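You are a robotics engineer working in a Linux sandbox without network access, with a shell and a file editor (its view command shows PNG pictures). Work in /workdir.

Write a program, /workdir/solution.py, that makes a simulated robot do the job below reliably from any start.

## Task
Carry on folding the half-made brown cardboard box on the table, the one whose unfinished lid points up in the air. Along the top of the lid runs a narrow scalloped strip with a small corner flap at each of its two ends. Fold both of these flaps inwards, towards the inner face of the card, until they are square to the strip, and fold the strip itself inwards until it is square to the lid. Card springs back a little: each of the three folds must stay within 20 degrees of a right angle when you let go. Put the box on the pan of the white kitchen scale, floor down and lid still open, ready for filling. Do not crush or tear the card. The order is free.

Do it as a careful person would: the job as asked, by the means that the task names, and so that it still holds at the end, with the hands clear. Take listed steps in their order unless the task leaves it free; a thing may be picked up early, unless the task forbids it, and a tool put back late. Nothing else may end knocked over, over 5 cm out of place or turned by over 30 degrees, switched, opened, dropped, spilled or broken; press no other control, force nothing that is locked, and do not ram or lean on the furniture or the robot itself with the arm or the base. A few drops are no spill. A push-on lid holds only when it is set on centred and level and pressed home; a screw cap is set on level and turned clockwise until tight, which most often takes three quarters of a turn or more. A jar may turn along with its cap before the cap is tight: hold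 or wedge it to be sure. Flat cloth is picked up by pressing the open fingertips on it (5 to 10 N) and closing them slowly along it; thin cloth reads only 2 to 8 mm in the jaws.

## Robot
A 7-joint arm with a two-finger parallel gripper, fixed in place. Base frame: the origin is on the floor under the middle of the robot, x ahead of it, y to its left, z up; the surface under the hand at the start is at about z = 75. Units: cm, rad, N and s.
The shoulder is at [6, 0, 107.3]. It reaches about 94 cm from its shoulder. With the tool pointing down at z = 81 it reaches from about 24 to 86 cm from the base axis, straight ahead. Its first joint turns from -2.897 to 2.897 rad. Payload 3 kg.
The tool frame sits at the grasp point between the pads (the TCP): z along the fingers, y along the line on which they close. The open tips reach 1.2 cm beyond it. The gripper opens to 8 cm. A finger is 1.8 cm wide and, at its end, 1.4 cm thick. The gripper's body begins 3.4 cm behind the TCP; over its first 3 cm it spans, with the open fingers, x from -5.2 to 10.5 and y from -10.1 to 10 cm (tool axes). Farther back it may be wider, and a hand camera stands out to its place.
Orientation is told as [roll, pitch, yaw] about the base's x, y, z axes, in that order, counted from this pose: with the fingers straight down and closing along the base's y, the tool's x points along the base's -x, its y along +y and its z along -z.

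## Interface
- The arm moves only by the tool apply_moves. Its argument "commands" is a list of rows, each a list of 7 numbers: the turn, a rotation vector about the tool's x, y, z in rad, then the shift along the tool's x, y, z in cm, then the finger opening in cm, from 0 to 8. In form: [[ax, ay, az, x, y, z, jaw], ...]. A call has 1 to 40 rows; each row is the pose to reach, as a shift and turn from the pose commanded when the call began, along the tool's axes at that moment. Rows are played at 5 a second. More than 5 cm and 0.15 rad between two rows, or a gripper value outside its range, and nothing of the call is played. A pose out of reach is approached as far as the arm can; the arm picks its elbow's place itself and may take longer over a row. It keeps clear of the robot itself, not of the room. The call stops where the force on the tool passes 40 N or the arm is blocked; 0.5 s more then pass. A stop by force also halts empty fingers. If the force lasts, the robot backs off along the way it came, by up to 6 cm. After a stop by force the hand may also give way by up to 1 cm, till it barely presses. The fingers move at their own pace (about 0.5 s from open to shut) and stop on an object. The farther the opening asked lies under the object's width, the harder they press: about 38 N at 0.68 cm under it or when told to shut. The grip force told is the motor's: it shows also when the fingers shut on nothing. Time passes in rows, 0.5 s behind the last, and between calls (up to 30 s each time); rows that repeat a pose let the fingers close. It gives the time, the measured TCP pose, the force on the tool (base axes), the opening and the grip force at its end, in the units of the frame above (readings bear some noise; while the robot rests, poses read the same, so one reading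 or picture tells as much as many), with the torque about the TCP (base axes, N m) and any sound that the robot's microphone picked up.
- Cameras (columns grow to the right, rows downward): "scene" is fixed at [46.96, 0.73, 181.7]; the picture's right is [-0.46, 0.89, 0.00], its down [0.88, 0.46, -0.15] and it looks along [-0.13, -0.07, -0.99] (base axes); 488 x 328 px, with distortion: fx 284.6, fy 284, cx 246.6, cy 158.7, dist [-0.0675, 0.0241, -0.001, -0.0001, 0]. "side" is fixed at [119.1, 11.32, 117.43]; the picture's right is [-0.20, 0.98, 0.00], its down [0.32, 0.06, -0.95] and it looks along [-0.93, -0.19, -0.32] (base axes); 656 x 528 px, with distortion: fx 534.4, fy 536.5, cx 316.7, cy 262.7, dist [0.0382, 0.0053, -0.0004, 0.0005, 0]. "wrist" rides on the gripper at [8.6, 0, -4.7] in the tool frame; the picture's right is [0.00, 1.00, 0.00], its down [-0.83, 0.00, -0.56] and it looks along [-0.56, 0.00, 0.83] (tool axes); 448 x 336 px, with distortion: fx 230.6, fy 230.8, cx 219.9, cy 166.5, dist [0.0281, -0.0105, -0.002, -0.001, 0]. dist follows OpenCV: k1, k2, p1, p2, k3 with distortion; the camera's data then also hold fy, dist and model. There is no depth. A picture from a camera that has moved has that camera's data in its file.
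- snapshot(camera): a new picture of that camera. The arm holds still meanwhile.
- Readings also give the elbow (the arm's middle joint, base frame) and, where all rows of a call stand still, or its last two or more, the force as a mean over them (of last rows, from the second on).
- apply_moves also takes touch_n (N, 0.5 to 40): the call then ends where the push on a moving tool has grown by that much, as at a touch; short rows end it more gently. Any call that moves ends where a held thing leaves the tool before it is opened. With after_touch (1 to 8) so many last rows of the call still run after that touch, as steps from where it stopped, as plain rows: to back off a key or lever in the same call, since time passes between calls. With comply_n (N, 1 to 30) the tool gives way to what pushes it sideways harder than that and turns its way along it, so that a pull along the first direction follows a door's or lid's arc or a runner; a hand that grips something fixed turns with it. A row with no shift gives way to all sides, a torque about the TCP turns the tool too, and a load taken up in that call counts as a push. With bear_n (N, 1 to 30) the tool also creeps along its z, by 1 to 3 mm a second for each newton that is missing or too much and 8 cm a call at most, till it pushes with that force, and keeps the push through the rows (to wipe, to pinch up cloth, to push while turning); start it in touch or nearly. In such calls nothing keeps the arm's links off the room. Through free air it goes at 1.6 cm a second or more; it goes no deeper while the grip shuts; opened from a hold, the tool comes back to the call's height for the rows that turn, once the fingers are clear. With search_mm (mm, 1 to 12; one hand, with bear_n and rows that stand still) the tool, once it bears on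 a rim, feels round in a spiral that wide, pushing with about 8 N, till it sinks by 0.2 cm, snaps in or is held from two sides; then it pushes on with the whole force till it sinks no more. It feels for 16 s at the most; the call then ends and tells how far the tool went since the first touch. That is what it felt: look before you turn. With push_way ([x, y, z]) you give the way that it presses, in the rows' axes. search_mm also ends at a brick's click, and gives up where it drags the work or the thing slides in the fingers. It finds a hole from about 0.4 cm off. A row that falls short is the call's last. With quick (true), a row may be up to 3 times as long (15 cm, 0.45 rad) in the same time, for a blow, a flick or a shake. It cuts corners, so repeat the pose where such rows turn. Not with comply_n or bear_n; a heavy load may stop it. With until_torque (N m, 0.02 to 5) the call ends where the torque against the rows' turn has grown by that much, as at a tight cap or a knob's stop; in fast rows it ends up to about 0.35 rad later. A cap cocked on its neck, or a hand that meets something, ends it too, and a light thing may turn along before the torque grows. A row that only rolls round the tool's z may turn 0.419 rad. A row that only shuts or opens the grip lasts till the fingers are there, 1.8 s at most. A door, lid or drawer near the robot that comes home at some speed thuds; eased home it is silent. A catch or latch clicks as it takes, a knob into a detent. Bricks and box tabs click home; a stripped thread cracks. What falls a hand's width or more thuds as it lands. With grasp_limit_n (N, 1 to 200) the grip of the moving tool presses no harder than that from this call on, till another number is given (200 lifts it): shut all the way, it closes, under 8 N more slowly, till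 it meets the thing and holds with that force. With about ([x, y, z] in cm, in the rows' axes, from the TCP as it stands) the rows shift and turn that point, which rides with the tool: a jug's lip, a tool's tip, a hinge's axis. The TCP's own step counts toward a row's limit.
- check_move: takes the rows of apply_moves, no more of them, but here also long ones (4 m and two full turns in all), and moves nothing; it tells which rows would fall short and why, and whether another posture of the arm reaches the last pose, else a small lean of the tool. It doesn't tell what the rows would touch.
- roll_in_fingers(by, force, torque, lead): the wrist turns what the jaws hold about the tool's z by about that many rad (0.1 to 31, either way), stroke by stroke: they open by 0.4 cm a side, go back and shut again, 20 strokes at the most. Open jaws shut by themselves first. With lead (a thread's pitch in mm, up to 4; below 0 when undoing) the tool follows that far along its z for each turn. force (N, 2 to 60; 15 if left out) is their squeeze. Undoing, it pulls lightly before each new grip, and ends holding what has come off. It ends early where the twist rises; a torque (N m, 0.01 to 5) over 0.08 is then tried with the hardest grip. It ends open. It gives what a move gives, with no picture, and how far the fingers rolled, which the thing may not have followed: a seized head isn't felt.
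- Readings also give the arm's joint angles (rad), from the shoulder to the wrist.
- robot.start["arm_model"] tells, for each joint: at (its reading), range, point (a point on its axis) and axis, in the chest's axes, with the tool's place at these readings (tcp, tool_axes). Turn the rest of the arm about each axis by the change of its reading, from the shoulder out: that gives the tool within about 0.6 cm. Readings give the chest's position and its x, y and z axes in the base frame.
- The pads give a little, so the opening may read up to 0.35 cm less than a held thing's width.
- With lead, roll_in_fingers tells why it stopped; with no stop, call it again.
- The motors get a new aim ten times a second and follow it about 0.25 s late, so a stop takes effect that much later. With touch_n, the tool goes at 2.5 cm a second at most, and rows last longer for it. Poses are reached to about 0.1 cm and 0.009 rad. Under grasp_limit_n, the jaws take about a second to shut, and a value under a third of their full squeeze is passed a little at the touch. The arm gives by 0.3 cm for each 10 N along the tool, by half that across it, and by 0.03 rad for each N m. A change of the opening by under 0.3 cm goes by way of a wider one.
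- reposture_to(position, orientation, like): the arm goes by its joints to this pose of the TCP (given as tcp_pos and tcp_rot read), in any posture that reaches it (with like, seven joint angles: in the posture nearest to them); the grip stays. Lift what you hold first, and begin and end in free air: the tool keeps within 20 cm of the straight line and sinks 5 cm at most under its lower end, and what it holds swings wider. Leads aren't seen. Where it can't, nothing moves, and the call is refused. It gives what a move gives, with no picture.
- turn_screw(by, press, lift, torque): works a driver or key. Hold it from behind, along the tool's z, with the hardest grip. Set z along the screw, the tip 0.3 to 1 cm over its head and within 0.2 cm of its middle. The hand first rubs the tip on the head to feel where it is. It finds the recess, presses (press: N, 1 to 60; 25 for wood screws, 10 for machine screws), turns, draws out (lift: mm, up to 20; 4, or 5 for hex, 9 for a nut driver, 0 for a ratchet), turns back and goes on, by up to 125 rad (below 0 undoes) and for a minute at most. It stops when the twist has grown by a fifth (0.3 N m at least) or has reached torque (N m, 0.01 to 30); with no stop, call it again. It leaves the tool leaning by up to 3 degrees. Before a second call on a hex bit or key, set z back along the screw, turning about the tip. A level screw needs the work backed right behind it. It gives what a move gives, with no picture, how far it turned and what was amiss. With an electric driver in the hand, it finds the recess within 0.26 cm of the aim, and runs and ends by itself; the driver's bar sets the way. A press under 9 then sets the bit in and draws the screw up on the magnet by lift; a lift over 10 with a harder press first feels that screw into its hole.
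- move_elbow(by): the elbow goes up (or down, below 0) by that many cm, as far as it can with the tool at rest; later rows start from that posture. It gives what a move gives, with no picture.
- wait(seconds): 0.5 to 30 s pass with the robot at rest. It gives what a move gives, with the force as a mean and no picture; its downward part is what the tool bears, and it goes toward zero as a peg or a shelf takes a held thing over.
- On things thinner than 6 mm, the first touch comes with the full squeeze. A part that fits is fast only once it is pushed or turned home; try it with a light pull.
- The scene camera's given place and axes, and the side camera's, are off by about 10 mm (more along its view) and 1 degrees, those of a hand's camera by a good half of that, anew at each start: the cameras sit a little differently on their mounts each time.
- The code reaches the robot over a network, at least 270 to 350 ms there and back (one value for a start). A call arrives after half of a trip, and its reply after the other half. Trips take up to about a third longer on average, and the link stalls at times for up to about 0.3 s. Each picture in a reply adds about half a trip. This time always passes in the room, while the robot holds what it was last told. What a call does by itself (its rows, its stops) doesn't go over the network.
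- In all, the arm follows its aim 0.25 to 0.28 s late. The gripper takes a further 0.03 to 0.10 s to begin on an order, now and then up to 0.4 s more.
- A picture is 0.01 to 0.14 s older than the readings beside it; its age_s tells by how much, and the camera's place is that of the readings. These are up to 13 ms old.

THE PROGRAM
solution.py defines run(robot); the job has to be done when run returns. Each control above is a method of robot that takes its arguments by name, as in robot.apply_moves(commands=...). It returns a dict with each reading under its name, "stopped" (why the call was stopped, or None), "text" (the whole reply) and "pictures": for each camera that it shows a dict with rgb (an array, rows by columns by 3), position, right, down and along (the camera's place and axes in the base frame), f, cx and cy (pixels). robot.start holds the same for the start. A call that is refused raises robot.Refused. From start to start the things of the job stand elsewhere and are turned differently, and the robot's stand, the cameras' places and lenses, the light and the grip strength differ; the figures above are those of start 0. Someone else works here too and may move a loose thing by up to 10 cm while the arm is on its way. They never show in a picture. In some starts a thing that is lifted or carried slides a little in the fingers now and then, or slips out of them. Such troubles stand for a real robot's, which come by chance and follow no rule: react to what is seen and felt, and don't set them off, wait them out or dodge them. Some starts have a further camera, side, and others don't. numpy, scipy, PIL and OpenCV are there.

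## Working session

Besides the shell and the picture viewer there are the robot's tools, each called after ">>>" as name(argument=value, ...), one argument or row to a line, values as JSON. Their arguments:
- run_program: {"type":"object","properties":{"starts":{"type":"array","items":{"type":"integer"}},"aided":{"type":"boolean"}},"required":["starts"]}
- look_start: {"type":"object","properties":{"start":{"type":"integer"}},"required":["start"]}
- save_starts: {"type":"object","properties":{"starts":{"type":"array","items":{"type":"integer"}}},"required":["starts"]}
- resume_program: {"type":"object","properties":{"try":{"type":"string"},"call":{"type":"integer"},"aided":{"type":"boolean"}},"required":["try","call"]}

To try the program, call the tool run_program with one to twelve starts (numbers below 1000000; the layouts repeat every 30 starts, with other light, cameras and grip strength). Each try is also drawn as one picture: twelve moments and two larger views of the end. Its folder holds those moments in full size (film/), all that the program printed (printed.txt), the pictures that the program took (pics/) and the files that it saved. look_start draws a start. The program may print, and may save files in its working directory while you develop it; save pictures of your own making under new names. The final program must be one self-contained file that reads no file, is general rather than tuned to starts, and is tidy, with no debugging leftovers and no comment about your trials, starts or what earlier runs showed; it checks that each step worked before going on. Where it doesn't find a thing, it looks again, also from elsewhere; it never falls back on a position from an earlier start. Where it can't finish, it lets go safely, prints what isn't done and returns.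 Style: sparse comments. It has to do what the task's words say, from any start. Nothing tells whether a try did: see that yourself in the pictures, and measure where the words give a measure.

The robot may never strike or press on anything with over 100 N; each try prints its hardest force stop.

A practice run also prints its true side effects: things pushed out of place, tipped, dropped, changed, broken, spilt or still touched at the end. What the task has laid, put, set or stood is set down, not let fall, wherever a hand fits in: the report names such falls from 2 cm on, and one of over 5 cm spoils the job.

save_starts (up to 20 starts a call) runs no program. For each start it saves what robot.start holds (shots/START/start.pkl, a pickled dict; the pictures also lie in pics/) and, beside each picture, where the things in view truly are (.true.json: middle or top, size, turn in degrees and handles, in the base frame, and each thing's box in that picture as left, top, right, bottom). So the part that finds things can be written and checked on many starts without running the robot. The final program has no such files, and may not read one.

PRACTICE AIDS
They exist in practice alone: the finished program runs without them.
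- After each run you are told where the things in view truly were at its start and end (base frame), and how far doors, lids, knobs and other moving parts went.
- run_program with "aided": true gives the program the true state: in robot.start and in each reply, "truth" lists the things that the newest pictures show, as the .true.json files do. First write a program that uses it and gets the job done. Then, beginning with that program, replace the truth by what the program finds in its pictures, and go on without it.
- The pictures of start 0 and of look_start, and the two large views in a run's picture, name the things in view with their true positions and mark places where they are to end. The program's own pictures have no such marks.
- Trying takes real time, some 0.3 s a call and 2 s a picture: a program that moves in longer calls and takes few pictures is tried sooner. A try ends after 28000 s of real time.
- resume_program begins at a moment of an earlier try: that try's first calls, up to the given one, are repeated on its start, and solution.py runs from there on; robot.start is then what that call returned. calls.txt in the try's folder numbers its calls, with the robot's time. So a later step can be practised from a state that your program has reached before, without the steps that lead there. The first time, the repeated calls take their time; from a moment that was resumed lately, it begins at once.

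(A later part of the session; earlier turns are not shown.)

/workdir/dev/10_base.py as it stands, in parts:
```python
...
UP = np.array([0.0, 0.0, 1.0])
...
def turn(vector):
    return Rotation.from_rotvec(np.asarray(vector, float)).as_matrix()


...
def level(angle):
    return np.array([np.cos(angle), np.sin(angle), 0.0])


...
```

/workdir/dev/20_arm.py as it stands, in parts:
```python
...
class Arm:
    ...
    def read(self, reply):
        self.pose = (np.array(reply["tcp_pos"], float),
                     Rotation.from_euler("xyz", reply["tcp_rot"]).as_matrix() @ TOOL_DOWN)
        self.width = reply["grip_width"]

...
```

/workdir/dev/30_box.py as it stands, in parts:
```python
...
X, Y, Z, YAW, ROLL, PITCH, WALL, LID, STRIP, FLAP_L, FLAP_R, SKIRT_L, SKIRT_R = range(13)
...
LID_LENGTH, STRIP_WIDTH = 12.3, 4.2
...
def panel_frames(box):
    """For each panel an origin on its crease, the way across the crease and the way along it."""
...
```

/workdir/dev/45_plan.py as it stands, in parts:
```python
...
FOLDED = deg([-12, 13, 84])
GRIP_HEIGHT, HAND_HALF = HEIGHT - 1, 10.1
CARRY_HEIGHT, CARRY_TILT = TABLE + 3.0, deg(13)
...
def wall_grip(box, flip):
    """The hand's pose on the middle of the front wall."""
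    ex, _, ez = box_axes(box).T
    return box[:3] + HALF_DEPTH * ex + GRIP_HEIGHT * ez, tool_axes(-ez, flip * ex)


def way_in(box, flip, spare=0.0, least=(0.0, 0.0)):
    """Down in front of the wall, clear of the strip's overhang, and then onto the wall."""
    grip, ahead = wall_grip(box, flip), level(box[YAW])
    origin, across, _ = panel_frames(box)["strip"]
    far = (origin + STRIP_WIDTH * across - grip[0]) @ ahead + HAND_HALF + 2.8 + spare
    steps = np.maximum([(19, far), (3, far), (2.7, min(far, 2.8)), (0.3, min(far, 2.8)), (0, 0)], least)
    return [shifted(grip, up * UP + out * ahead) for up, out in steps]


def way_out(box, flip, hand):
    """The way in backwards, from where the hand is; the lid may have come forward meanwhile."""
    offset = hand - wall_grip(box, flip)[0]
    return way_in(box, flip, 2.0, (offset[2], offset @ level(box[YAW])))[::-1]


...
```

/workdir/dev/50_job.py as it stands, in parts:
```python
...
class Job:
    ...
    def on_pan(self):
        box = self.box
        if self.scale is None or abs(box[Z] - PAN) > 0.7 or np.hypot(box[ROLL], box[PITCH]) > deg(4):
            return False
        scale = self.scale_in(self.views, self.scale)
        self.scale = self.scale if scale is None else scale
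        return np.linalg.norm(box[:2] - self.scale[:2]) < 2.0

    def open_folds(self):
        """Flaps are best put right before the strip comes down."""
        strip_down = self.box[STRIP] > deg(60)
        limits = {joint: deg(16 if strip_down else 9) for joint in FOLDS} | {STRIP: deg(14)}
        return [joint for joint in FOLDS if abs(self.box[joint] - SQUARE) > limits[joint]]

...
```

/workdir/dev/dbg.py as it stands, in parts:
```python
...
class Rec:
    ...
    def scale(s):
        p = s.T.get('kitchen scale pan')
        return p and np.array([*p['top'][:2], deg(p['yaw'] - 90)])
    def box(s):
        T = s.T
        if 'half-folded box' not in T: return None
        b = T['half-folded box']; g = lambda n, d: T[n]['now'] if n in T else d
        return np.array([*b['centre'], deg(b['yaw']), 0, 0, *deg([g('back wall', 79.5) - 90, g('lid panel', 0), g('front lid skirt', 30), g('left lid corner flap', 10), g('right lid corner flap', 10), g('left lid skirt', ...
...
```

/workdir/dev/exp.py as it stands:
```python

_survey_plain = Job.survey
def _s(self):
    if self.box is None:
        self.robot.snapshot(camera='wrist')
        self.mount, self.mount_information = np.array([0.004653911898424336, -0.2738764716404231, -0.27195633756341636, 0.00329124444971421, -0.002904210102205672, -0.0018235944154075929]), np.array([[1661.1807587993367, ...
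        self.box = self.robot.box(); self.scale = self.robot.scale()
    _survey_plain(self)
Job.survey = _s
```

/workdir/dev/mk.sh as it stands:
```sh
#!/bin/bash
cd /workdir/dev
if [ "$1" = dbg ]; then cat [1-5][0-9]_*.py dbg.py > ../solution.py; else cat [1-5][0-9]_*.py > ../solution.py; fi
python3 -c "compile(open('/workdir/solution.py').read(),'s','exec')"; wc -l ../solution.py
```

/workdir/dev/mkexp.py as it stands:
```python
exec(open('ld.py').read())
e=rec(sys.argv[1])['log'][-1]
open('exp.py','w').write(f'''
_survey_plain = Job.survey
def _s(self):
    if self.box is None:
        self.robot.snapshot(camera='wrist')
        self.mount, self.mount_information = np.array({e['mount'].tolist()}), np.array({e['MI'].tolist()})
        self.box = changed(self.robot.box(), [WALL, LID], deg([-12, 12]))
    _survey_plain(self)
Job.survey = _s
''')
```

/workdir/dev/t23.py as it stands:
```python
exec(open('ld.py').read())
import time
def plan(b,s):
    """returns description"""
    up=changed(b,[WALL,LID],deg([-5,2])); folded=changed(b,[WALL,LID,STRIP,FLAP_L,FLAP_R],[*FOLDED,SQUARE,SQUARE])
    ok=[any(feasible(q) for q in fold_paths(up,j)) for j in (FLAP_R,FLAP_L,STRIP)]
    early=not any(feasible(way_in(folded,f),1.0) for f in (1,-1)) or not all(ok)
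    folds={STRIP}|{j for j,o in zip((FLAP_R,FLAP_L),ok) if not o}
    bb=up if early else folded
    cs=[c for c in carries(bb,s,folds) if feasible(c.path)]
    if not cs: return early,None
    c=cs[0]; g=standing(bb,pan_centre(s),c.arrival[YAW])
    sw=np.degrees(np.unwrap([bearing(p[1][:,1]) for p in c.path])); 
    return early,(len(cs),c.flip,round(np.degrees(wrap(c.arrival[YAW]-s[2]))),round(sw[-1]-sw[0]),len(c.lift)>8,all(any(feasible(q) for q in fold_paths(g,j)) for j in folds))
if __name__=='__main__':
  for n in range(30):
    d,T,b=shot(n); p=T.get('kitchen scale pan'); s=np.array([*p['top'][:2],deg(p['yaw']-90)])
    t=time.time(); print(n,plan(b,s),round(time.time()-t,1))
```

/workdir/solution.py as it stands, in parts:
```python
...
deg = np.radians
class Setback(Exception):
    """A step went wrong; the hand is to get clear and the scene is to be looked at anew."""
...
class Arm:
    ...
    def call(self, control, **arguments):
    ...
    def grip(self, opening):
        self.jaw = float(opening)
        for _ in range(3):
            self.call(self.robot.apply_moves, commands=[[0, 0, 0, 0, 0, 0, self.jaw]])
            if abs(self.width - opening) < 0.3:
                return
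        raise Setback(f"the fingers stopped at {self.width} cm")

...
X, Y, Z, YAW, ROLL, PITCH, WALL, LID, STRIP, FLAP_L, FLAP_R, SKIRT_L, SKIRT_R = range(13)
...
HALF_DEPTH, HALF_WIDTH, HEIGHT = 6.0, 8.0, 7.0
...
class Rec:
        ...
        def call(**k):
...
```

View /workdir/runs/067_start36/film.png

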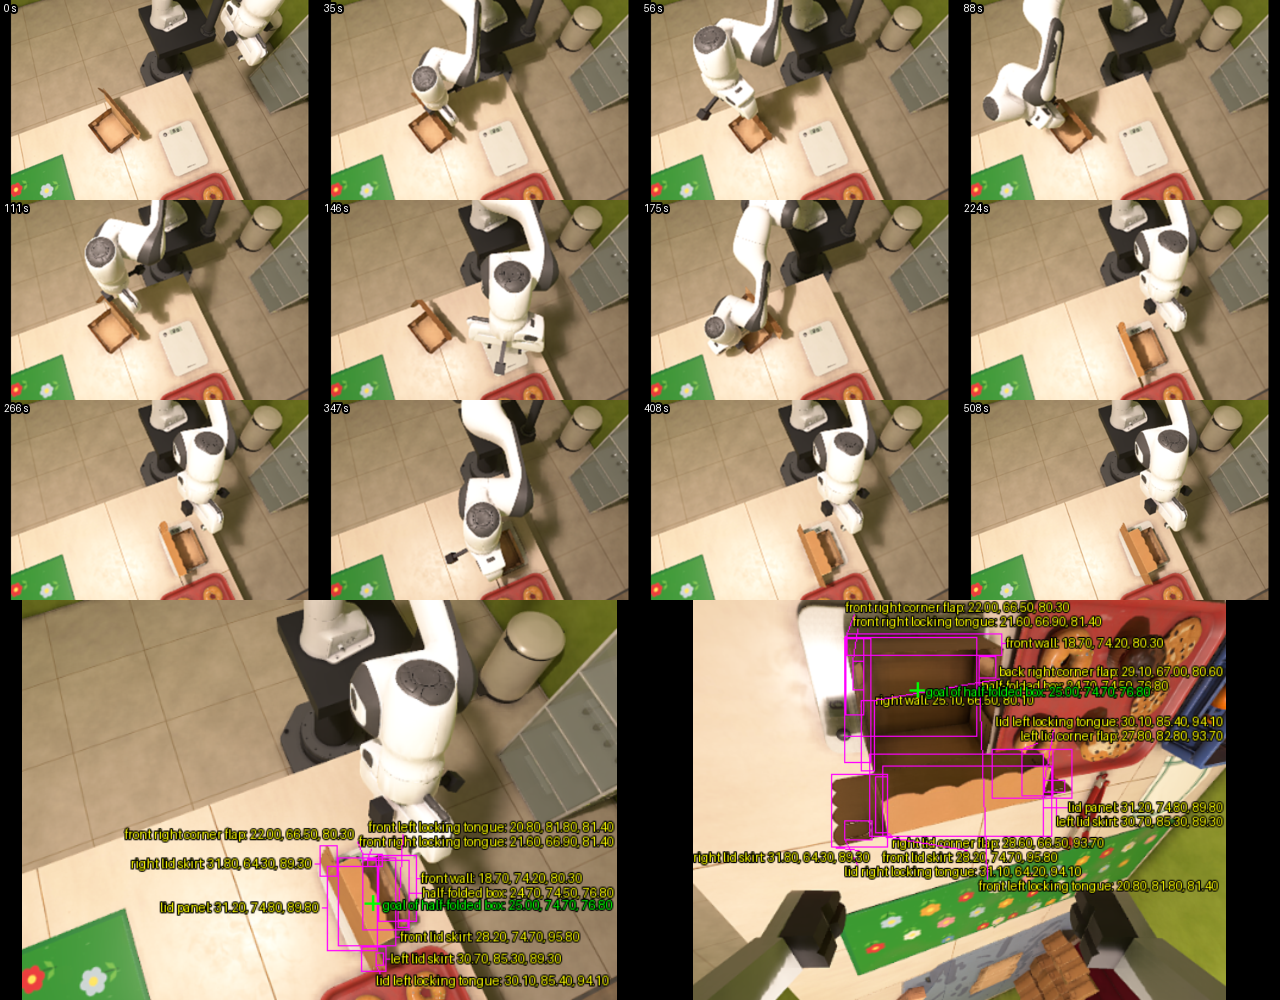

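```bash
cd /workdir/dev && python3 - <<'E'
s=open('45_plan.py').read()
a=s.index('def way_in'); b=s.index('def way_out')
s=s[:a]+'''def way_in(box, flip, spare=0.0, least=(0.0, 0.0)):
    """Down in front of the wall and onto it, leaning away from the strip as far as that overhangs."""
    (grip, axes), ahead = wall_grip(box, flip), level(box[YAW])
    origin, across, _ = panel_frames(box)["strip"]
    far = (origin + STRIP_WIDTH * across - grip) @ ahead + HAND_HALF + 2.8 + spare
    near = min(far, 3.2)
    leant = turn(np.clip((far - 4.4) / 12, 0, 0.21) * np.cross(UP, ahead)) @ axes
    steps = np.maximum([(19, far), (3, far), (2.7, near), (0.2, near), (0.2, near), (0, 0)], least)
    return [(grip + up * UP + out * ahead, R) for (up, out), R in zip(steps, [axes, leant, leant, leant, axes, axes])]


'''+s[b:]
open('45_plan.py','w').write(s)
s=open('50_job.py').read()
s=s.replace("self.scale[:2]) < 2.0","self.scale[:2]) < 2.5")
open('50_job.py','w').write(s)
E
python3 t23.py | tr '\n' ' ' | sed 's/False/F/g;s/True/T/g'; ./mk.sh dbg
```

```text
0 (F, (8, -1, -180, 50, F, T)) 0.7 1 (F, (12, -1, 0, -44, F, T)) 0.6 2 (F, (10, -1, -90, 14, F, T)) 0.6 3 (F, (14, -1, 0, 18, F, T)) 0.7 4 (F, (12, -1, -90, 39, F, T)) 0.7 5 (F, (14, -1, -180, -94, F, T)) 0.6 6 (T, (2, -1, -90, 161, T, T)) 0.6 7 (F, (6, -1, 0, -140, F, T)) 0.6 8 (F, (10, -1, 0, -180, F, T)) 0.5 9 (F, (16, -1, 0, -19, F, T)) 0.6 10 (F, (12, -1, -180, -16, F, T)) 0.6 11 (F, (14, -1, -180, -82, F, T)) 0.6 12 (F, (14, -1, -180, -65, F, T)) 0.6 13 (F, (12, -1, -180, 28, F, T)) 0.6 14 (F, (14, -1, -180, -83, F, T)) 0.6 15 (F, (10, -1, 0, -187, F, T)) 0.6 16 (F, (12, -1, 0, -58, F, T)) 0.6 17 (F, (14, -1, -180, 21, F, T)) 0.6 18 (F, (14, -1, -180, 8, F, T)) 0.6 19 (F, (14, -1, -180, -10, F, T)) 0.6 20 (F, (10, -1, 0, -165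, F, T)) 0.6 21 (F, (16, -1, 0, -59, F, T)) 0.6 22 (F, (16, -1, -180, -62, F, T)) 0.6 23 (F, (8, -1, 0, -71, F, T)) 0.6 24 (F, (4, -1, 90, -21, F, T)) 0.6 25 (F, (6, -1, 90, 55, F, T)) 0.6 26 (F, (10, -1, -90, 8, F, T)) 0.5 27 (F, (8, 1, 0, 69, F, T)) 0.6 28 (F, (14, -1, -180, 7, F, T)) 0.6 29 (F, (6, -1, 0, -161, F, T)) 0.6 1217 ../solution.py
```

>>> run_program(
  starts=[38,40,44,57],
  aided=true,
)

```text
start 38: the program ran to its end; ended at 386 s after 158 calls; force stops 0; side effects: none; picture: runs/068_start38/film.png
truly, at the start (base frame, cm): right lid corner flap middle [47.5, 29.4, 95.9], turned to 10.0 degrees (shut 90.0, open 0.0); left lid corner flap middle [68.2, 29.5, 95.9], turned to 10.0 degrees (shut 90.0, open 0.0); front lid skirt middle [57.8, 29.1, 96.0], turned to 30.0 degrees (shut 90.0, open 0.0); half-folded box middle [57.8, 37.9, 75.0], turned 90.0 degrees; kitchen scale pan top [15.0, 66.8, 76.8], turned 0.0 degrees; lid right locking tongue middle [47.2, 28.7, 92.2], turned to -0.0 degrees (shut 11.0, open 0.0); right lid skirt middle [47.3, 29.6, 87.5], turned to -0.0 degrees (shut 90.0, open 0.0); lid panel middle [57.8, 29.5, 88.0], turned to -0.0 degrees (shut 90.0, open 0.0); back right locking tongue middle [49.8, 34.4, 79.4], turned to -0.0 degrees (shut 25.0, open 0.0); lid left locking tongue middle [68.4, 28.7, 92.2], turned to -0.0 degrees (shut 11.0, open 0.0); back right corner flap middle [50.1, 33.9, 78.8], turned to 93.0 degrees (shut 90.0, open 0.0); right wall middle [49.8, 37.9, 78.3], turned to 90.0 degrees (shut 90.0, open 0.0); front right corner flap middle [50.0, 41.0, 78.5], turned to 90.0 degrees (shut 90.0, open 0.0); left lid skirt middle [68.3, 29.6, 87.5], turned to -0.0 degrees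 (shut 90.0, open 0.0); back wall middle [57.8, 31.3, 78.5], turned to 79.5 degrees (shut 90.0, open 0.0); front wall middle [57.8, 43.9, 78.5], turned to 90.0 degrees (shut 90.0, open 0.0)
truly, at the end (base frame, cm): right lid corner flap middle [23.4, 68.6, 93.6], turned to 89.0 degrees (shut 90.0, open 0.0); left lid corner flap middle [7.0, 68.6, 93.6], turned to 89.6 degrees (shut 90.0, open 0.0); front lid skirt middle [15.2, 68.7, 95.8], turned to 76.4 degrees (shut 90.0, open 0.0); half-folded box middle [15.2, 66.9, 76.8], turned -90.0 degrees; kitchen scale pan top [15.0, 66.8, 76.8], turned 0.0 degrees; lid right locking tongue middle [25.8, 71.2, 94.0], turned to 0.0 degrees (shut 11.0, open 0.0); lid left locking tongue middle [4.6, 71.2, 94.0], turned to 0.0 degrees (shut 11.0, open 0.0); lid panel middle [15.2, 72.2, 89.8], turned to 18.7 degrees (shut 90.0, open 0.0); right lid skirt middle [25.7, 72.3, 89.3], turned to 0.2 degrees (shut 90.0, open 0.0); left lid skirt middle [4.7, 72.3, 89.3], turned to 0.2 degrees (shut 90.0, open 0.0); back right locking tongue middle [23.2, 70.4, 81.2], turned to -0.0 degrees (shut 25.0, open 0.0); back wall middle [15.2, 73.2, 80.3], turned to 84.2 degrees (shut 90.0, open 0.0); back right corner flap middle [22.9, 70.5, 80.4], turned to 93.0 degrees (shut 90.0, open 0.0); back left locking tongue middle [7.2, 70.4, 81.2], turned to 0.0 degrees (shut 25.0, open 0.0); right wall middle [23.2, 66.9, 80.1], turned to 90.0 degrees (shut 90.0, open 0.0); front right corner flap middle [23.0, 63.8, 80.3], turned to 89.9 degrees (shut 90.0, open 0.0)
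truly, parts that move: right lid corner flap turns from 90 (shut) to 0 (open) degrees: 10 at the start, 10 to 89.7 on the way, 89 at the end; left lid corner flap turns from 90 (shut) to 0 (open) degrees: 10 at the start, 10 to 91.1 on the way, 89.6 at the end; front lid skirt turns from 90 (shut) to 0 (open) degrees: 30 at the start, 29.2 to 91.3 on the way, 76.4 at the end; lid right locking tongue turns from 11 (shut) to 0 (open) degrees: -0 at the start, -0 to -0 on the way, 0 at the end; right lid skirt turns from 90 (shut) to 0 (open) degrees: -0 at the start, -0 to 0.2 on the way, 0.2 at the end; lid panel turns from 90 (shut) to 0 (open) degrees: -0 at the start, -0 to 28 on the way, 18.7 at the end; back right locking tongue turns from 25 (shut) to 0 (open) degrees: -0 at the start, -0 to -0 on the way, -0 at the end; lid left locking tongue turns from 11 (shut) to 0 (open) degrees: -0 at the start, -0 to -0 on the way, 0 at the end
S 6 -9 -1 29 9 10 err 0.1 1 m 0.80
S 21 -5 3 29 10 10 err 0.1 1 m 0.81
S 39 -6 1 30 10 89 err 0.2 1 m 0.86
S 57 -7 0 29 90 89 err 0.2 1 m 0.80
S 71 -10 11 83 90 88 err 0.1 1 m 0.84
  scale 78 0.2
  # stopped 88 t 210.0 stopped in row 32: the held thing left the tool; the commanded pose is now the measured one w 0.0
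  down 90 84.13 flip -1 None
Looking again, as a move was stopped (stopped in row 32: the held thing left the tool; the commanded pose is now the measured one).
S 98 -17 0 74 89 89 err 0.1 1 m 0.83
S 113 -7 8 74 89 88 err 0.2 1 m 0.87
S 127 -12 23 83 89 88 err 0.1 1 m 0.86
  scale 133 0.2
  hover 146 True (13, [78.1, 80.9]) 0.06 33.3
  down 150 82.93 flip -1 None
S 158 -7 18 76 89 89 err 0.1 0 m 0.78
Done: the three folds are square and the box stands on the scale.

start 40: the program ran to its end; ended at 231 s after 97 calls; force stops 0; side effects: none; picture: runs/068_start40/film.png
truly, at the start (base frame, cm): right lid corner flap middle [20.7, 23.2, 95.9], turned to 10.0 degrees (shut 90.0, open 0.0); left lid corner flap middle [38.8, 13.1, 95.9], turned to 10.0 degrees (shut 90.0, open 0.0); front lid skirt middle [29.6, 17.8, 96.0], turned to 30.0 degrees (shut 90.0, open 0.0); half-folded box middle [33.9, 25.5, 75.0], turned 61.0 degrees; kitchen scale pan top [29.9, 51.1, 76.8], turned -45.0 degrees; lid left locking tongue middle [38.7, 12.3, 92.2], turned to -0.0 degrees (shut 11.0, open 0.0); left lid skirt middle [39.0, 13.2, 87.5], turned to -0.0 degrees (shut 90.0, open 0.0); lid panel middle [29.8, 18.2, 88.0], turned to -0.0 degrees (shut 90.0, open 0.0); lid right locking tongue middle [20.1, 22.7, 92.2], turned to -0.0 degrees (shut 11.0, open 0.0); back left corner flap middle [38.7, 18.3, 78.8], turned to 93.0 degrees (shut 90.0, open 0.0); left wall middle [40.9, 21.6, 78.3], turned to 90.0 degrees (shut 90.0, open 0.0); front left locking tongue middle [42.1, 25.0, 79.6], turned to 25.0 degrees (shut 25.0, open 0.0); front left corner flap middle [42.2, 24.4, 78.5], turned to 90.0 degrees (shut 90.0, open 0.0); right lid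 skirt middle [20.6, 23.4, 87.5], turned to -0.0 degrees (shut 90.0, open 0.0); back wall middle [30.7, 19.7, 78.5], turned to 79.5 degrees (shut 90.0, open 0.0); front wall middle [36.8, 30.8, 78.5], turned to 90.0 degrees (shut 90.0, open 0.0)
truly, at the end (base frame, cm): right lid corner flap middle [22.5, 55.9, 93.6], turned to 90.3 degrees (shut 90.0, open 0.0); left lid corner flap middle [34.0, 44.3, 93.6], turned to 90.5 degrees (shut 90.0, open 0.0); front lid skirt middle [28.3, 50.1, 95.8], turned to 82.0 degrees (shut 90.0, open 0.0); half-folded box middle [29.7, 51.4, 76.8], turned 45.0 degrees; kitchen scale pan top [29.9, 51.1, 76.8], turned -45.0 degrees; lid right locking tongue middle [19.1, 55.9, 94.1], turned to 0.0 degrees (shut 11.0, open 0.0); lid panel middle [26.0, 47.8, 89.9], turned to 13.5 degrees (shut 90.0, open 0.0); lid left locking tongue middle [34.1, 40.8, 94.1], turned to 0.0 degrees (shut 11.0, open 0.0); right lid skirt middle [18.5, 55.2, 89.4], turned to 0.1 degrees (shut 90.0, open 0.0); left lid skirt middle [33.3, 40.3, 89.4], turned to 0.1 degrees (shut 90.0, open 0.0); back right locking tongue middle [21.5, 54.7, 81.2], turned to 0.0 degrees (shut 25.0, open 0.0); back wall middle [25.3, 47.1, 80.3], turned to 87.3 degrees (shut 90.0, open 0.0); back right corner flap middle [21.8, 54.4, 80.3], turned to 93.0 degrees (shut 90.0, open 0.0); front right locking tongue middle [26.9, 59.2, 81.4], turned to 25.0 degrees (shut 25.0, open 0.0); right wall middle [24.0, 57.1, 80.1], turned to 90.0 degrees (shut 90.0, open 0.0); front right corner flap middle [26.3, 59.2, 80.3], turned to 90.0 degrees (shut 90.0, open 0.0)
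truly, parts that move: right lid corner flap turns from 90 (shut) to 0 (open) degrees: 10 at the start, 10 to 90.3 on the way, 90.3 at the end; left lid corner flap turns from 90 (shut) to 0 (open) degrees: 10 at the start, 9.8 to 90.8 on the way, 90.5 at the end; front lid skirt turns from 90 (shut) to 0 (open) degrees: 30 at the start, 26.5 to 91.1 on the way, 82 at the end; lid left locking tongue turns from 11 (shut) to 0 (open) degrees: -0 at the start, -0 to -0 on the way, 0 at the end; left lid skirt turns from 90 (shut) to 0 (open) degrees: -0 at the start, -0 to 0.1 on the way, 0.1 at the end; lid panel turns from 90 (shut) to 0 (open) degrees: -0 at the start, -0.1 to 21.5 on the way, 13.5 at the end; lid right locking tongue turns from 11 (shut) to 0 (open) degrees: -0 at the start, -0 to -0 on the way, 0 at the end; back left corner flap turns from 90 (shut) to 0 (open) degrees: 93 at the start, 93 to 93 on the way, 93 at the end
S 6 -10 -1 29 10 10 err 0.1 1 m 0.88
  # check would fall short: row 1, 2, 3, 4, 5, 6, 7, 8 (row 1: the arm would meet the robot's body; short by 1.9 cm and 0.0 rad; another posture of the arm reac
S 18 -11 -1 29 10 11 err 0.1 1 m 0.88
S 36 -11 -1 29 10 88 err 0.1 1 m 0.85
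S 54 -9 -1 26 90 88 err 0.1 1 m 0.88
S 68 -10 12 84 90 88 err 0.1 1 m 0.88
  scale 74 0.2
  hover 85 True (13, [78.1, 80.8]) 0.05 29.3
  down 89 82.94 flip -1 None
S 97 -3 13 81 90 90 err 0.1 1 m 0.79
Done: the three folds are square and the box stands on the scale.

start 44: the program ran to its end; ended at 230 s after 100 calls; force stops 0; side effects: none; picture: runs/068_start44/film.png
truly, at the start (base frame, cm): right lid corner flap middle [25.3, 18.0, 95.9], turned to 10.0 degrees (shut 90.0, open 0.0); left lid corner flap middle [41.6, 30.8, 95.9], turned to 10.0 degrees (shut 90.0, open 0.0); front lid skirt middle [33.7, 24.1, 96.0], turned to 30.0 degrees (shut 90.0, open 0.0); half-folded box middle [28.2, 31.0, 75.0], turned 128.0 degrees; kitchen scale pan top [40.3, 54.4, 76.8], turned -45.0 degrees; lid left locking tongue middle [42.2, 30.4, 92.2], turned to -0.0 degrees (shut 11.0, open 0.0); left lid skirt middle [41.6, 31.0, 87.5], turned to -0.0 degrees (shut 90.0, open 0.0); lid panel middle [33.4, 24.5, 88.0], turned to -0.0 degrees (shut 90.0, open 0.0); lid right locking tongue middle [25.6, 17.3, 92.2], turned to -0.0 degrees (shut 11.0, open 0.0); right lid skirt middle [25.1, 18.0, 87.5], turned to -0.0 degrees (shut 90.0, open 0.0); back left corner flap middle [36.7, 32.7, 78.8], turned to 93.0 degrees (shut 90.0, open 0.0); back wall middle [32.3, 25.8, 78.5], turned to 79.5 degrees (shut 90.0, open 0.0); left wall middle [34.5, 36.0, 78.3], turned to 90.0 degrees (shut 90.0, open 0.0); front left locking tongue middle [31.9, 38.4, 79.6], turned to 25.0 degrees (shut 25.0, open 0.0); front left corner flap middle [32.5, 38.3, 78.5], turned to 90.0 degrees (shut 90.0, open 0.0); back right locking tongue middle [24.1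, 23.3, 79.4], turned to -0.0 degrees (shut 25.0, open 0.0)
truly, at the end (base frame, cm): right lid corner flap middle [33.1, 59.2, 93.6], turned to 90.0 degrees (shut 90.0, open 0.0); left lid corner flap middle [44.6, 47.5, 93.6], turned to 89.6 degrees (shut 90.0, open 0.0); front lid skirt middle [38.9, 53.4, 95.8], turned to 80.8 degrees (shut 90.0, open 0.0); half-folded box middle [40.2, 54.7, 76.8], turned 45.0 degrees; kitchen scale pan top [40.3, 54.4, 76.8], turned -45.0 degrees; lid right locking tongue middle [29.7, 59.2, 94.1], turned to 0.0 degrees (shut 11.0, open 0.0); lid panel middle [36.5, 51.1, 89.9], turned to 14.6 degrees (shut 90.0, open 0.0); lid left locking tongue middle [44.6, 44.1, 94.1], turned to 0.0 degrees (shut 11.0, open 0.0); right lid skirt middle [29.1, 58.5, 89.4], turned to 0.1 degrees (shut 90.0, open 0.0); left lid skirt middle [43.8, 43.5, 89.4], turned to 0.1 degrees (shut 90.0, open 0.0); back right locking tongue middle [32.1, 58.0, 81.2], turned to -0.0 degrees (shut 25.0, open 0.0); back wall middle [35.8, 50.4, 80.3], turned to 86.6 degrees (shut 90.0, open 0.0); back right corner flap middle [32.3, 57.7, 80.3], turned to 93.0 degrees (shut 90.0, open 0.0); front right locking tongue middle [37.5, 62.5, 81.4], turned to 25.0 degrees (shut 25.0, open 0.0); right wall middle [34.6, 60.4, 80.1], turned to 90.0 degrees (shut 90.0, open 0.0); front right corner flap middle [36.9, 62.5, 80.3], turned to 90.0 degrees (shut 90.0, open 0.0)
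truly, parts that move: right lid corner flap turns from 90 (shut) to 0 (open) degrees: 10 at the start, 9.9 to 90 on the way, 90 at the end; left lid corner flap turns from 90 (shut) to 0 (open) degrees: 10 at the start, 9.7 to 90.2 on the way, 89.6 at the end; front lid skirt turns from 90 (shut) to 0 (open) degrees: 30 at the start, 30 to 91.3 on the way, 80.8 at the end; lid left locking tongue turns from 11 (shut) to 0 (open) degrees: -0 at the start, -0 to -0 on the way, 0 at the end; left lid skirt turns from 90 (shut) to 0 (open) degrees: -0 at the start, -0 to 0.1 on the way, 0.1 at the end; lid panel turns from 90 (shut) to 0 (open) degrees: -0 at the start, -0 to 22.7 on the way, 14.6 at the end; lid right locking tongue turns from 11 (shut) to 0 (open) degrees: -0 at the start, -0 to -0 on the way, 0 at the end; right lid skirt turns from 90 (shut) to 0 (open) degrees: -0 at the start, -0 to 0.1 on the way, 0.1 at the end
S 6 -11 0 31 10 9 err 0.1 1 m 0.81
S 21 -6 3 30 10 9 err 0.1 1 m 0.80
S 39 -8 4 31 10 90 err 0.2 0 m 0.78
S 57 -7 3 32 89 90 err 0.1 1 m 0.81
S 71 -12 15 83 89 92 err 0.1 2 m 0.84
  scale 77 0.2
  hover 88 True (13, [78.2, 80.9]) 0.08 40.8
  down 92 82.97 flip -1 None
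S 100 -5 14 82 88 93 err 0.3 3 m 0.90
Done: the three folds are square and the box stands on the scale.

start 57: the program ran to its end; ended at 278 s after 115 calls; force stops 0; side effects: none; picture: runs/068_start57/film.png
truly, at the start (base frame, cm): right lid corner flap middle [49.5, 2.4, 95.9], turned to 10.0 degrees (shut 90.0, open 0.0); left lid corner flap middle [58.1, 21.2, 95.9], turned to 10.0 degrees (shut 90.0, open 0.0); front lid skirt middle [54.1, 11.6, 96.0], turned to 30.0 degrees (shut 90.0, open 0.0); half-folded box middle [46.1, 15.3, 75.0], turned 156.0 degrees; kitchen scale pan top [32.1, 46.3, 76.8], turned -45.0 degrees; lid right locking tongue middle [50.0, 1.8, 92.2], turned to -0.0 degrees (shut 11.0, open 0.0); right lid skirt middle [49.3, 2.3, 87.5], turned to -0.0 degrees (shut 90.0, open 0.0); lid panel middle [53.7, 11.8, 88.0], turned to -0.0 degrees (shut 90.0, open 0.0)
truly, at the end (base frame, cm): right lid corner flap middle [40.8, 43.2, 93.7], turned to 90.4 degrees (shut 90.0, open 0.0); left lid corner flap middle [29.2, 54.8, 93.7], turned to 89.6 degrees (shut 90.0, open 0.0); front lid skirt middle [35.0, 49.0, 95.9], turned to 83.5 degrees (shut 90.0, open 0.0); half-folded box middle [32.2, 46.2, 76.8], turned -135.0 degrees; kitchen scale pan top [32.1, 46.3, 76.8], turned -45.0 degrees; lid left locking tongue middle [29.1, 58.2, 94.0], turned to 0.0 degrees (shut 11.0, open 0.0); lid panel middle [37.0, 51.0, 89.8], turned to 18.9 degrees (shut 90.0, open 0.0); lid right locking tongue middle [44.2, 43.2, 94.0], turned to 0.0 degrees (shut 11.0, open 0.0); left lid skirt middle [29.6, 58.5, 89.3], turned to 0.1 degrees (shut 90.0, open 0.0); right lid skirt middle [44.5, 43.7, 89.3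], turned to 0.1 degrees (shut 90.0, open 0.0); front left locking tongue middle [24.5, 49.0, 81.4], turned to 25.0 degrees (shut 25.0, open 0.0); back left locking tongue middle [29.0, 54.3, 81.2], turned to 0.0 degrees (shut 25.0, open 0.0); back left corner flap middle [29.7, 54.5, 80.7], turned to 93.0 degrees (shut 90.0, open 0.0); front left corner flap middle [24.5, 49.5, 80.3], turned to 90.0 degrees (shut 90.0, open 0.0); left wall middle [26.5, 51.8, 80.1], turned to 90.0 degrees (shut 90.0, open 0.0); front wall middle [28.0, 41.9, 80.3], turned to 90.0 degrees (shut 90.0, open 0.0)
truly, parts that move: right lid corner flap turns from 90 (shut) to 0 (open) degrees: 10 at the start, 9.2 to 90.4 on the way, 90.4 at the end; left lid corner flap turns from 90 (shut) to 0 (open) degrees: 10 at the start, 9.3 to 90.6 on the way, 89.6 at the end; front lid skirt turns from 90 (shut) to 0 (open) degrees: 30 at the start, 29.7 to 91.3 on the way, 83.5 at the end; lid right locking tongue turns from 11 (shut) to 0 (open) degrees: -0 at the start, -0 to -0 on the way, 0 at the end; right lid skirt turns from 90 (shut) to 0 (open) degrees: -0 at the start, -0 to 0.1 on the way, 0.1 at the end; lid panel turns from 90 (shut) to 0 (open) degrees: -0 at the start, -0 to 24 on the way, 18.9 at the end; lid left locking tongue turns from 11 (shut) to 0 (open) degrees: -0 at the start, -0 to -0 on the way, 0 at the end; left lid skirt turns from 90 (shut) to 0 (open) degrees: -0 at the start, -0 to 0.1 on the way, 0.1 at the end
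S 6 -11 0 29 9 10 err 0.1 1 m 0.85
S 21 -6 4 30 10 9 err 0.2 1 m 0.80
S 39 -6 4 31 10 89 err 0.2 1 m 0.83
S 57 -8 2 30 90 88 err 0.2 3 m 0.84
S 71 -13 16 84 89 88 err 0.2 2 m 0.84
  scale 78 0.1
  hover 89 True (13, [78.3, 81.1]) 0.1 28.0
  down 93 82.7 flip 1 None
S 101 -6 12 75 89 89 err 0.2 2 m 0.92
S 115 -13 19 83 89 88 err 0.1 2 m 0.89
Done: the three folds are square and the box stands on the scale.
```

```bash
cd /workdir/dev && python3 - <<'E'
s=open('45_plan.py').read()
s=s.replace("GRIP_HEIGHT, HAND_HALF = HEIGHT - 1, 10.1","GRIP_HEIGHT, HAND_HALF = HEIGHT - 2.6, 10.1")
s=s.replace("near = min(far, 3.2)","near = min(far, 3.0)")
s=s.replace("[(19, far), (3, far), (2.7, near), (0.2, near), (0.2, near), (0, 0)]","[(20.6, far), (4.6, far), (4.3, near), (0.2, near), (0.2, near), (0, 0)]")
open('45_plan.py','w').write(s)
s=open('50_job.py').read()
s=s.replace("{STRIP: deg(14)}","{STRIP: deg(12)}")
open('50_job.py','w').write(s)
E
cat > expS.py <<'E'

_bear = Job.bear; _slips = [0]
def _b(self, poses):
    if _slips[0] < NSLIP:
        _slips[0] += 1; r = self.robot; arm = self.arm
        _bear(self, poses[:1])
        arm.call(r.apply_moves, commands=[[0,0,0,0,0,0,.47]])
        arm.grip(0); print('  slipped', arm.width)
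        raise Setback('emulated slip')
    _bear(self, poses)
Job.bear = _b
E
python3 mkexp.py 068_start38; ./mk.sh dbg; cat exp.py >> ../solution.py
```

```text
1217 ../solution.py
```

>>> resume_program(
  try="068_start38",
  call=71,
  aided=true,
)

```text
start 38: the program ran to its end; ended at 374 s after 81 calls; force stops 0; side effects: none; picture: runs/069_start38/film.png
truly, at the start (base frame, cm): right lid corner flap middle [47.5, 29.4, 95.9], turned to 10.0 degrees (shut 90.0, open 0.0); left lid corner flap middle [68.2, 29.5, 95.9], turned to 10.0 degrees (shut 90.0, open 0.0); front lid skirt middle [57.8, 29.1, 96.0], turned to 30.0 degrees (shut 90.0, open 0.0); half-folded box middle [57.8, 37.9, 75.0], turned 90.0 degrees; kitchen scale pan top [15.0, 66.8, 76.8], turned 0.0 degrees; lid right locking tongue middle [47.2, 28.7, 92.2], turned to -0.0 degrees (shut 11.0, open 0.0); right lid skirt middle [47.3, 29.6, 87.5], turned to -0.0 degrees (shut 90.0, open 0.0); lid panel middle [57.8, 29.5, 88.0], turned to -0.0 degrees (shut 90.0, open 0.0); back right locking tongue middle [49.8, 34.4, 79.4], turned to -0.0 degrees (shut 25.0, open 0.0); lid left locking tongue middle [68.4, 28.7, 92.2], turned to -0.0 degrees (shut 11.0, open 0.0); back right corner flap middle [50.1, 33.9, 78.8], turned to 93.0 degrees (shut 90.0, open 0.0); right wall middle [49.8, 37.9, 78.3], turned to 90.0 degrees (shut 90.0, open 0.0); front right corner flap middle [50.0, 41.0, 78.5], turned to 90.0 degrees (shut 90.0, open 0.0); left lid skirt middle [68.3, 29.6, 87.5], turned to -0.0 degrees (shut 90.0, open 0.0); back wall middle [57.8, 31.3, 78.5], turned to 79.5 degrees (shut 90.0, open 0.0); front wall middle [57.8, 43.9, 78.5], turned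 to 90.0 degrees (shut 90.0, open 0.0)
truly, at the end (base frame, cm): right lid corner flap middle [23.5, 68.0, 93.4], turned to 89.0 degrees (shut 90.0, open 0.0); left lid corner flap middle [7.0, 68.6, 93.4], turned to 89.9 degrees (shut 90.0, open 0.0); front lid skirt middle [15.2, 68.1, 95.5], turned to 81.4 degrees (shut 90.0, open 0.0); half-folded box middle [15.2, 66.6, 76.8], turned -92.0 degrees; kitchen scale pan top [15.0, 66.8, 76.8], turned 0.0 degrees; lid right locking tongue middle [25.9, 70.3, 93.9], turned to 0.0 degrees (shut 11.0, open 0.0); lid left locking tongue middle [4.7, 71.1, 93.9], turned to 0.0 degrees (shut 11.0, open 0.0); lid panel middle [15.4, 71.8, 89.8], turned to 19.0 degrees (shut 90.0, open 0.0); right lid skirt middle [25.9, 71.5, 89.3], turned to 0.2 degrees (shut 90.0, open 0.0); left lid skirt middle [4.8, 72.3, 89.3], turned to 0.2 degrees (shut 90.0, open 0.0); back right locking tongue middle [23.3, 69.8, 81.2], turned to -0.0 degrees (shut 25.0, open 0.0); back wall middle [15.4, 72.9, 80.3], turned to 85.1 degrees (shut 90.0, open 0.0); back right corner flap middle [23.0, 70.0, 80.4], turned to 93.0 degrees (shut 90.0, open 0.0); back left locking tongue middle [7.3, 70.5, 81.2], turned to 0.0 degrees (shut 25.0, open 0.0); right wall middle [23.2, 66.3, 80.1], turned to 90.0 degrees (shut 90.0, open 0.0); front right corner flap middle [22.9, 63.3, 80.3], turned to 90.0 degrees (shut 90.0, open 0.0)
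truly, parts that move: right lid corner flap turns from 90 (shut) to 0 (open) degrees: 10 at the start, 10 to 89.3 on the way, 89 at the end; left lid corner flap turns from 90 (shut) to 0 (open) degrees: 10 at the start, 10 to 91.3 on the way, 89.9 at the end; front lid skirt turns from 90 (shut) to 0 (open) degrees: 30 at the start, 29.3 to 91.3 on the way, 81.4 at the end; lid right locking tongue turns from 11 (shut) to 0 (open) degrees: -0 at the start, -0 to -0 on the way, 0 at the end; right lid skirt turns from 90 (shut) to 0 (open) degrees: -0 at the start, -0 to 0.2 on the way, 0.2 at the end; lid panel turns from 90 (shut) to 0 (open) degrees: -0 at the start, -0 to 27.4 on the way, 19 at the end; back right locking tongue turns from 25 (shut) to 0 (open) degrees: -0 at the start, -0 to -0 on the way, -0 at the end; lid left locking tongue turns from 11 (shut) to 0 (open) degrees: -0 at the start, -0 to -0 on the way, 0 at the end
S 7 -9 11 83 90 88 err 0.1 1 m 0.84
  scale 14 0.2
  # moved 28 apply_moves t 236.5 [30.2 57.  76.8 15.  66.8 76.8] -> [30.8 54.4 76.1 15.  66.8 76.8] tcp [31.7, 50.06, 82.79]
  down 28 82.79 flip -1 None
Looking again, as the box met something on its way.
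S 36 -12 6 71 89 88 err 0.1 1 m 0.81
S 50 -14 21 82 89 88 err 0.2 2 m 0.86
  scale 56 0.2
  hover 67 True (13, [78.1, 80.9]) 0.04 32.3
  down 71 81.29 flip -1 None
S 79 -6 19 81 89 87 err 0.1 2 m 0.80
Done: the three folds are square and the box stands on the scale.
```

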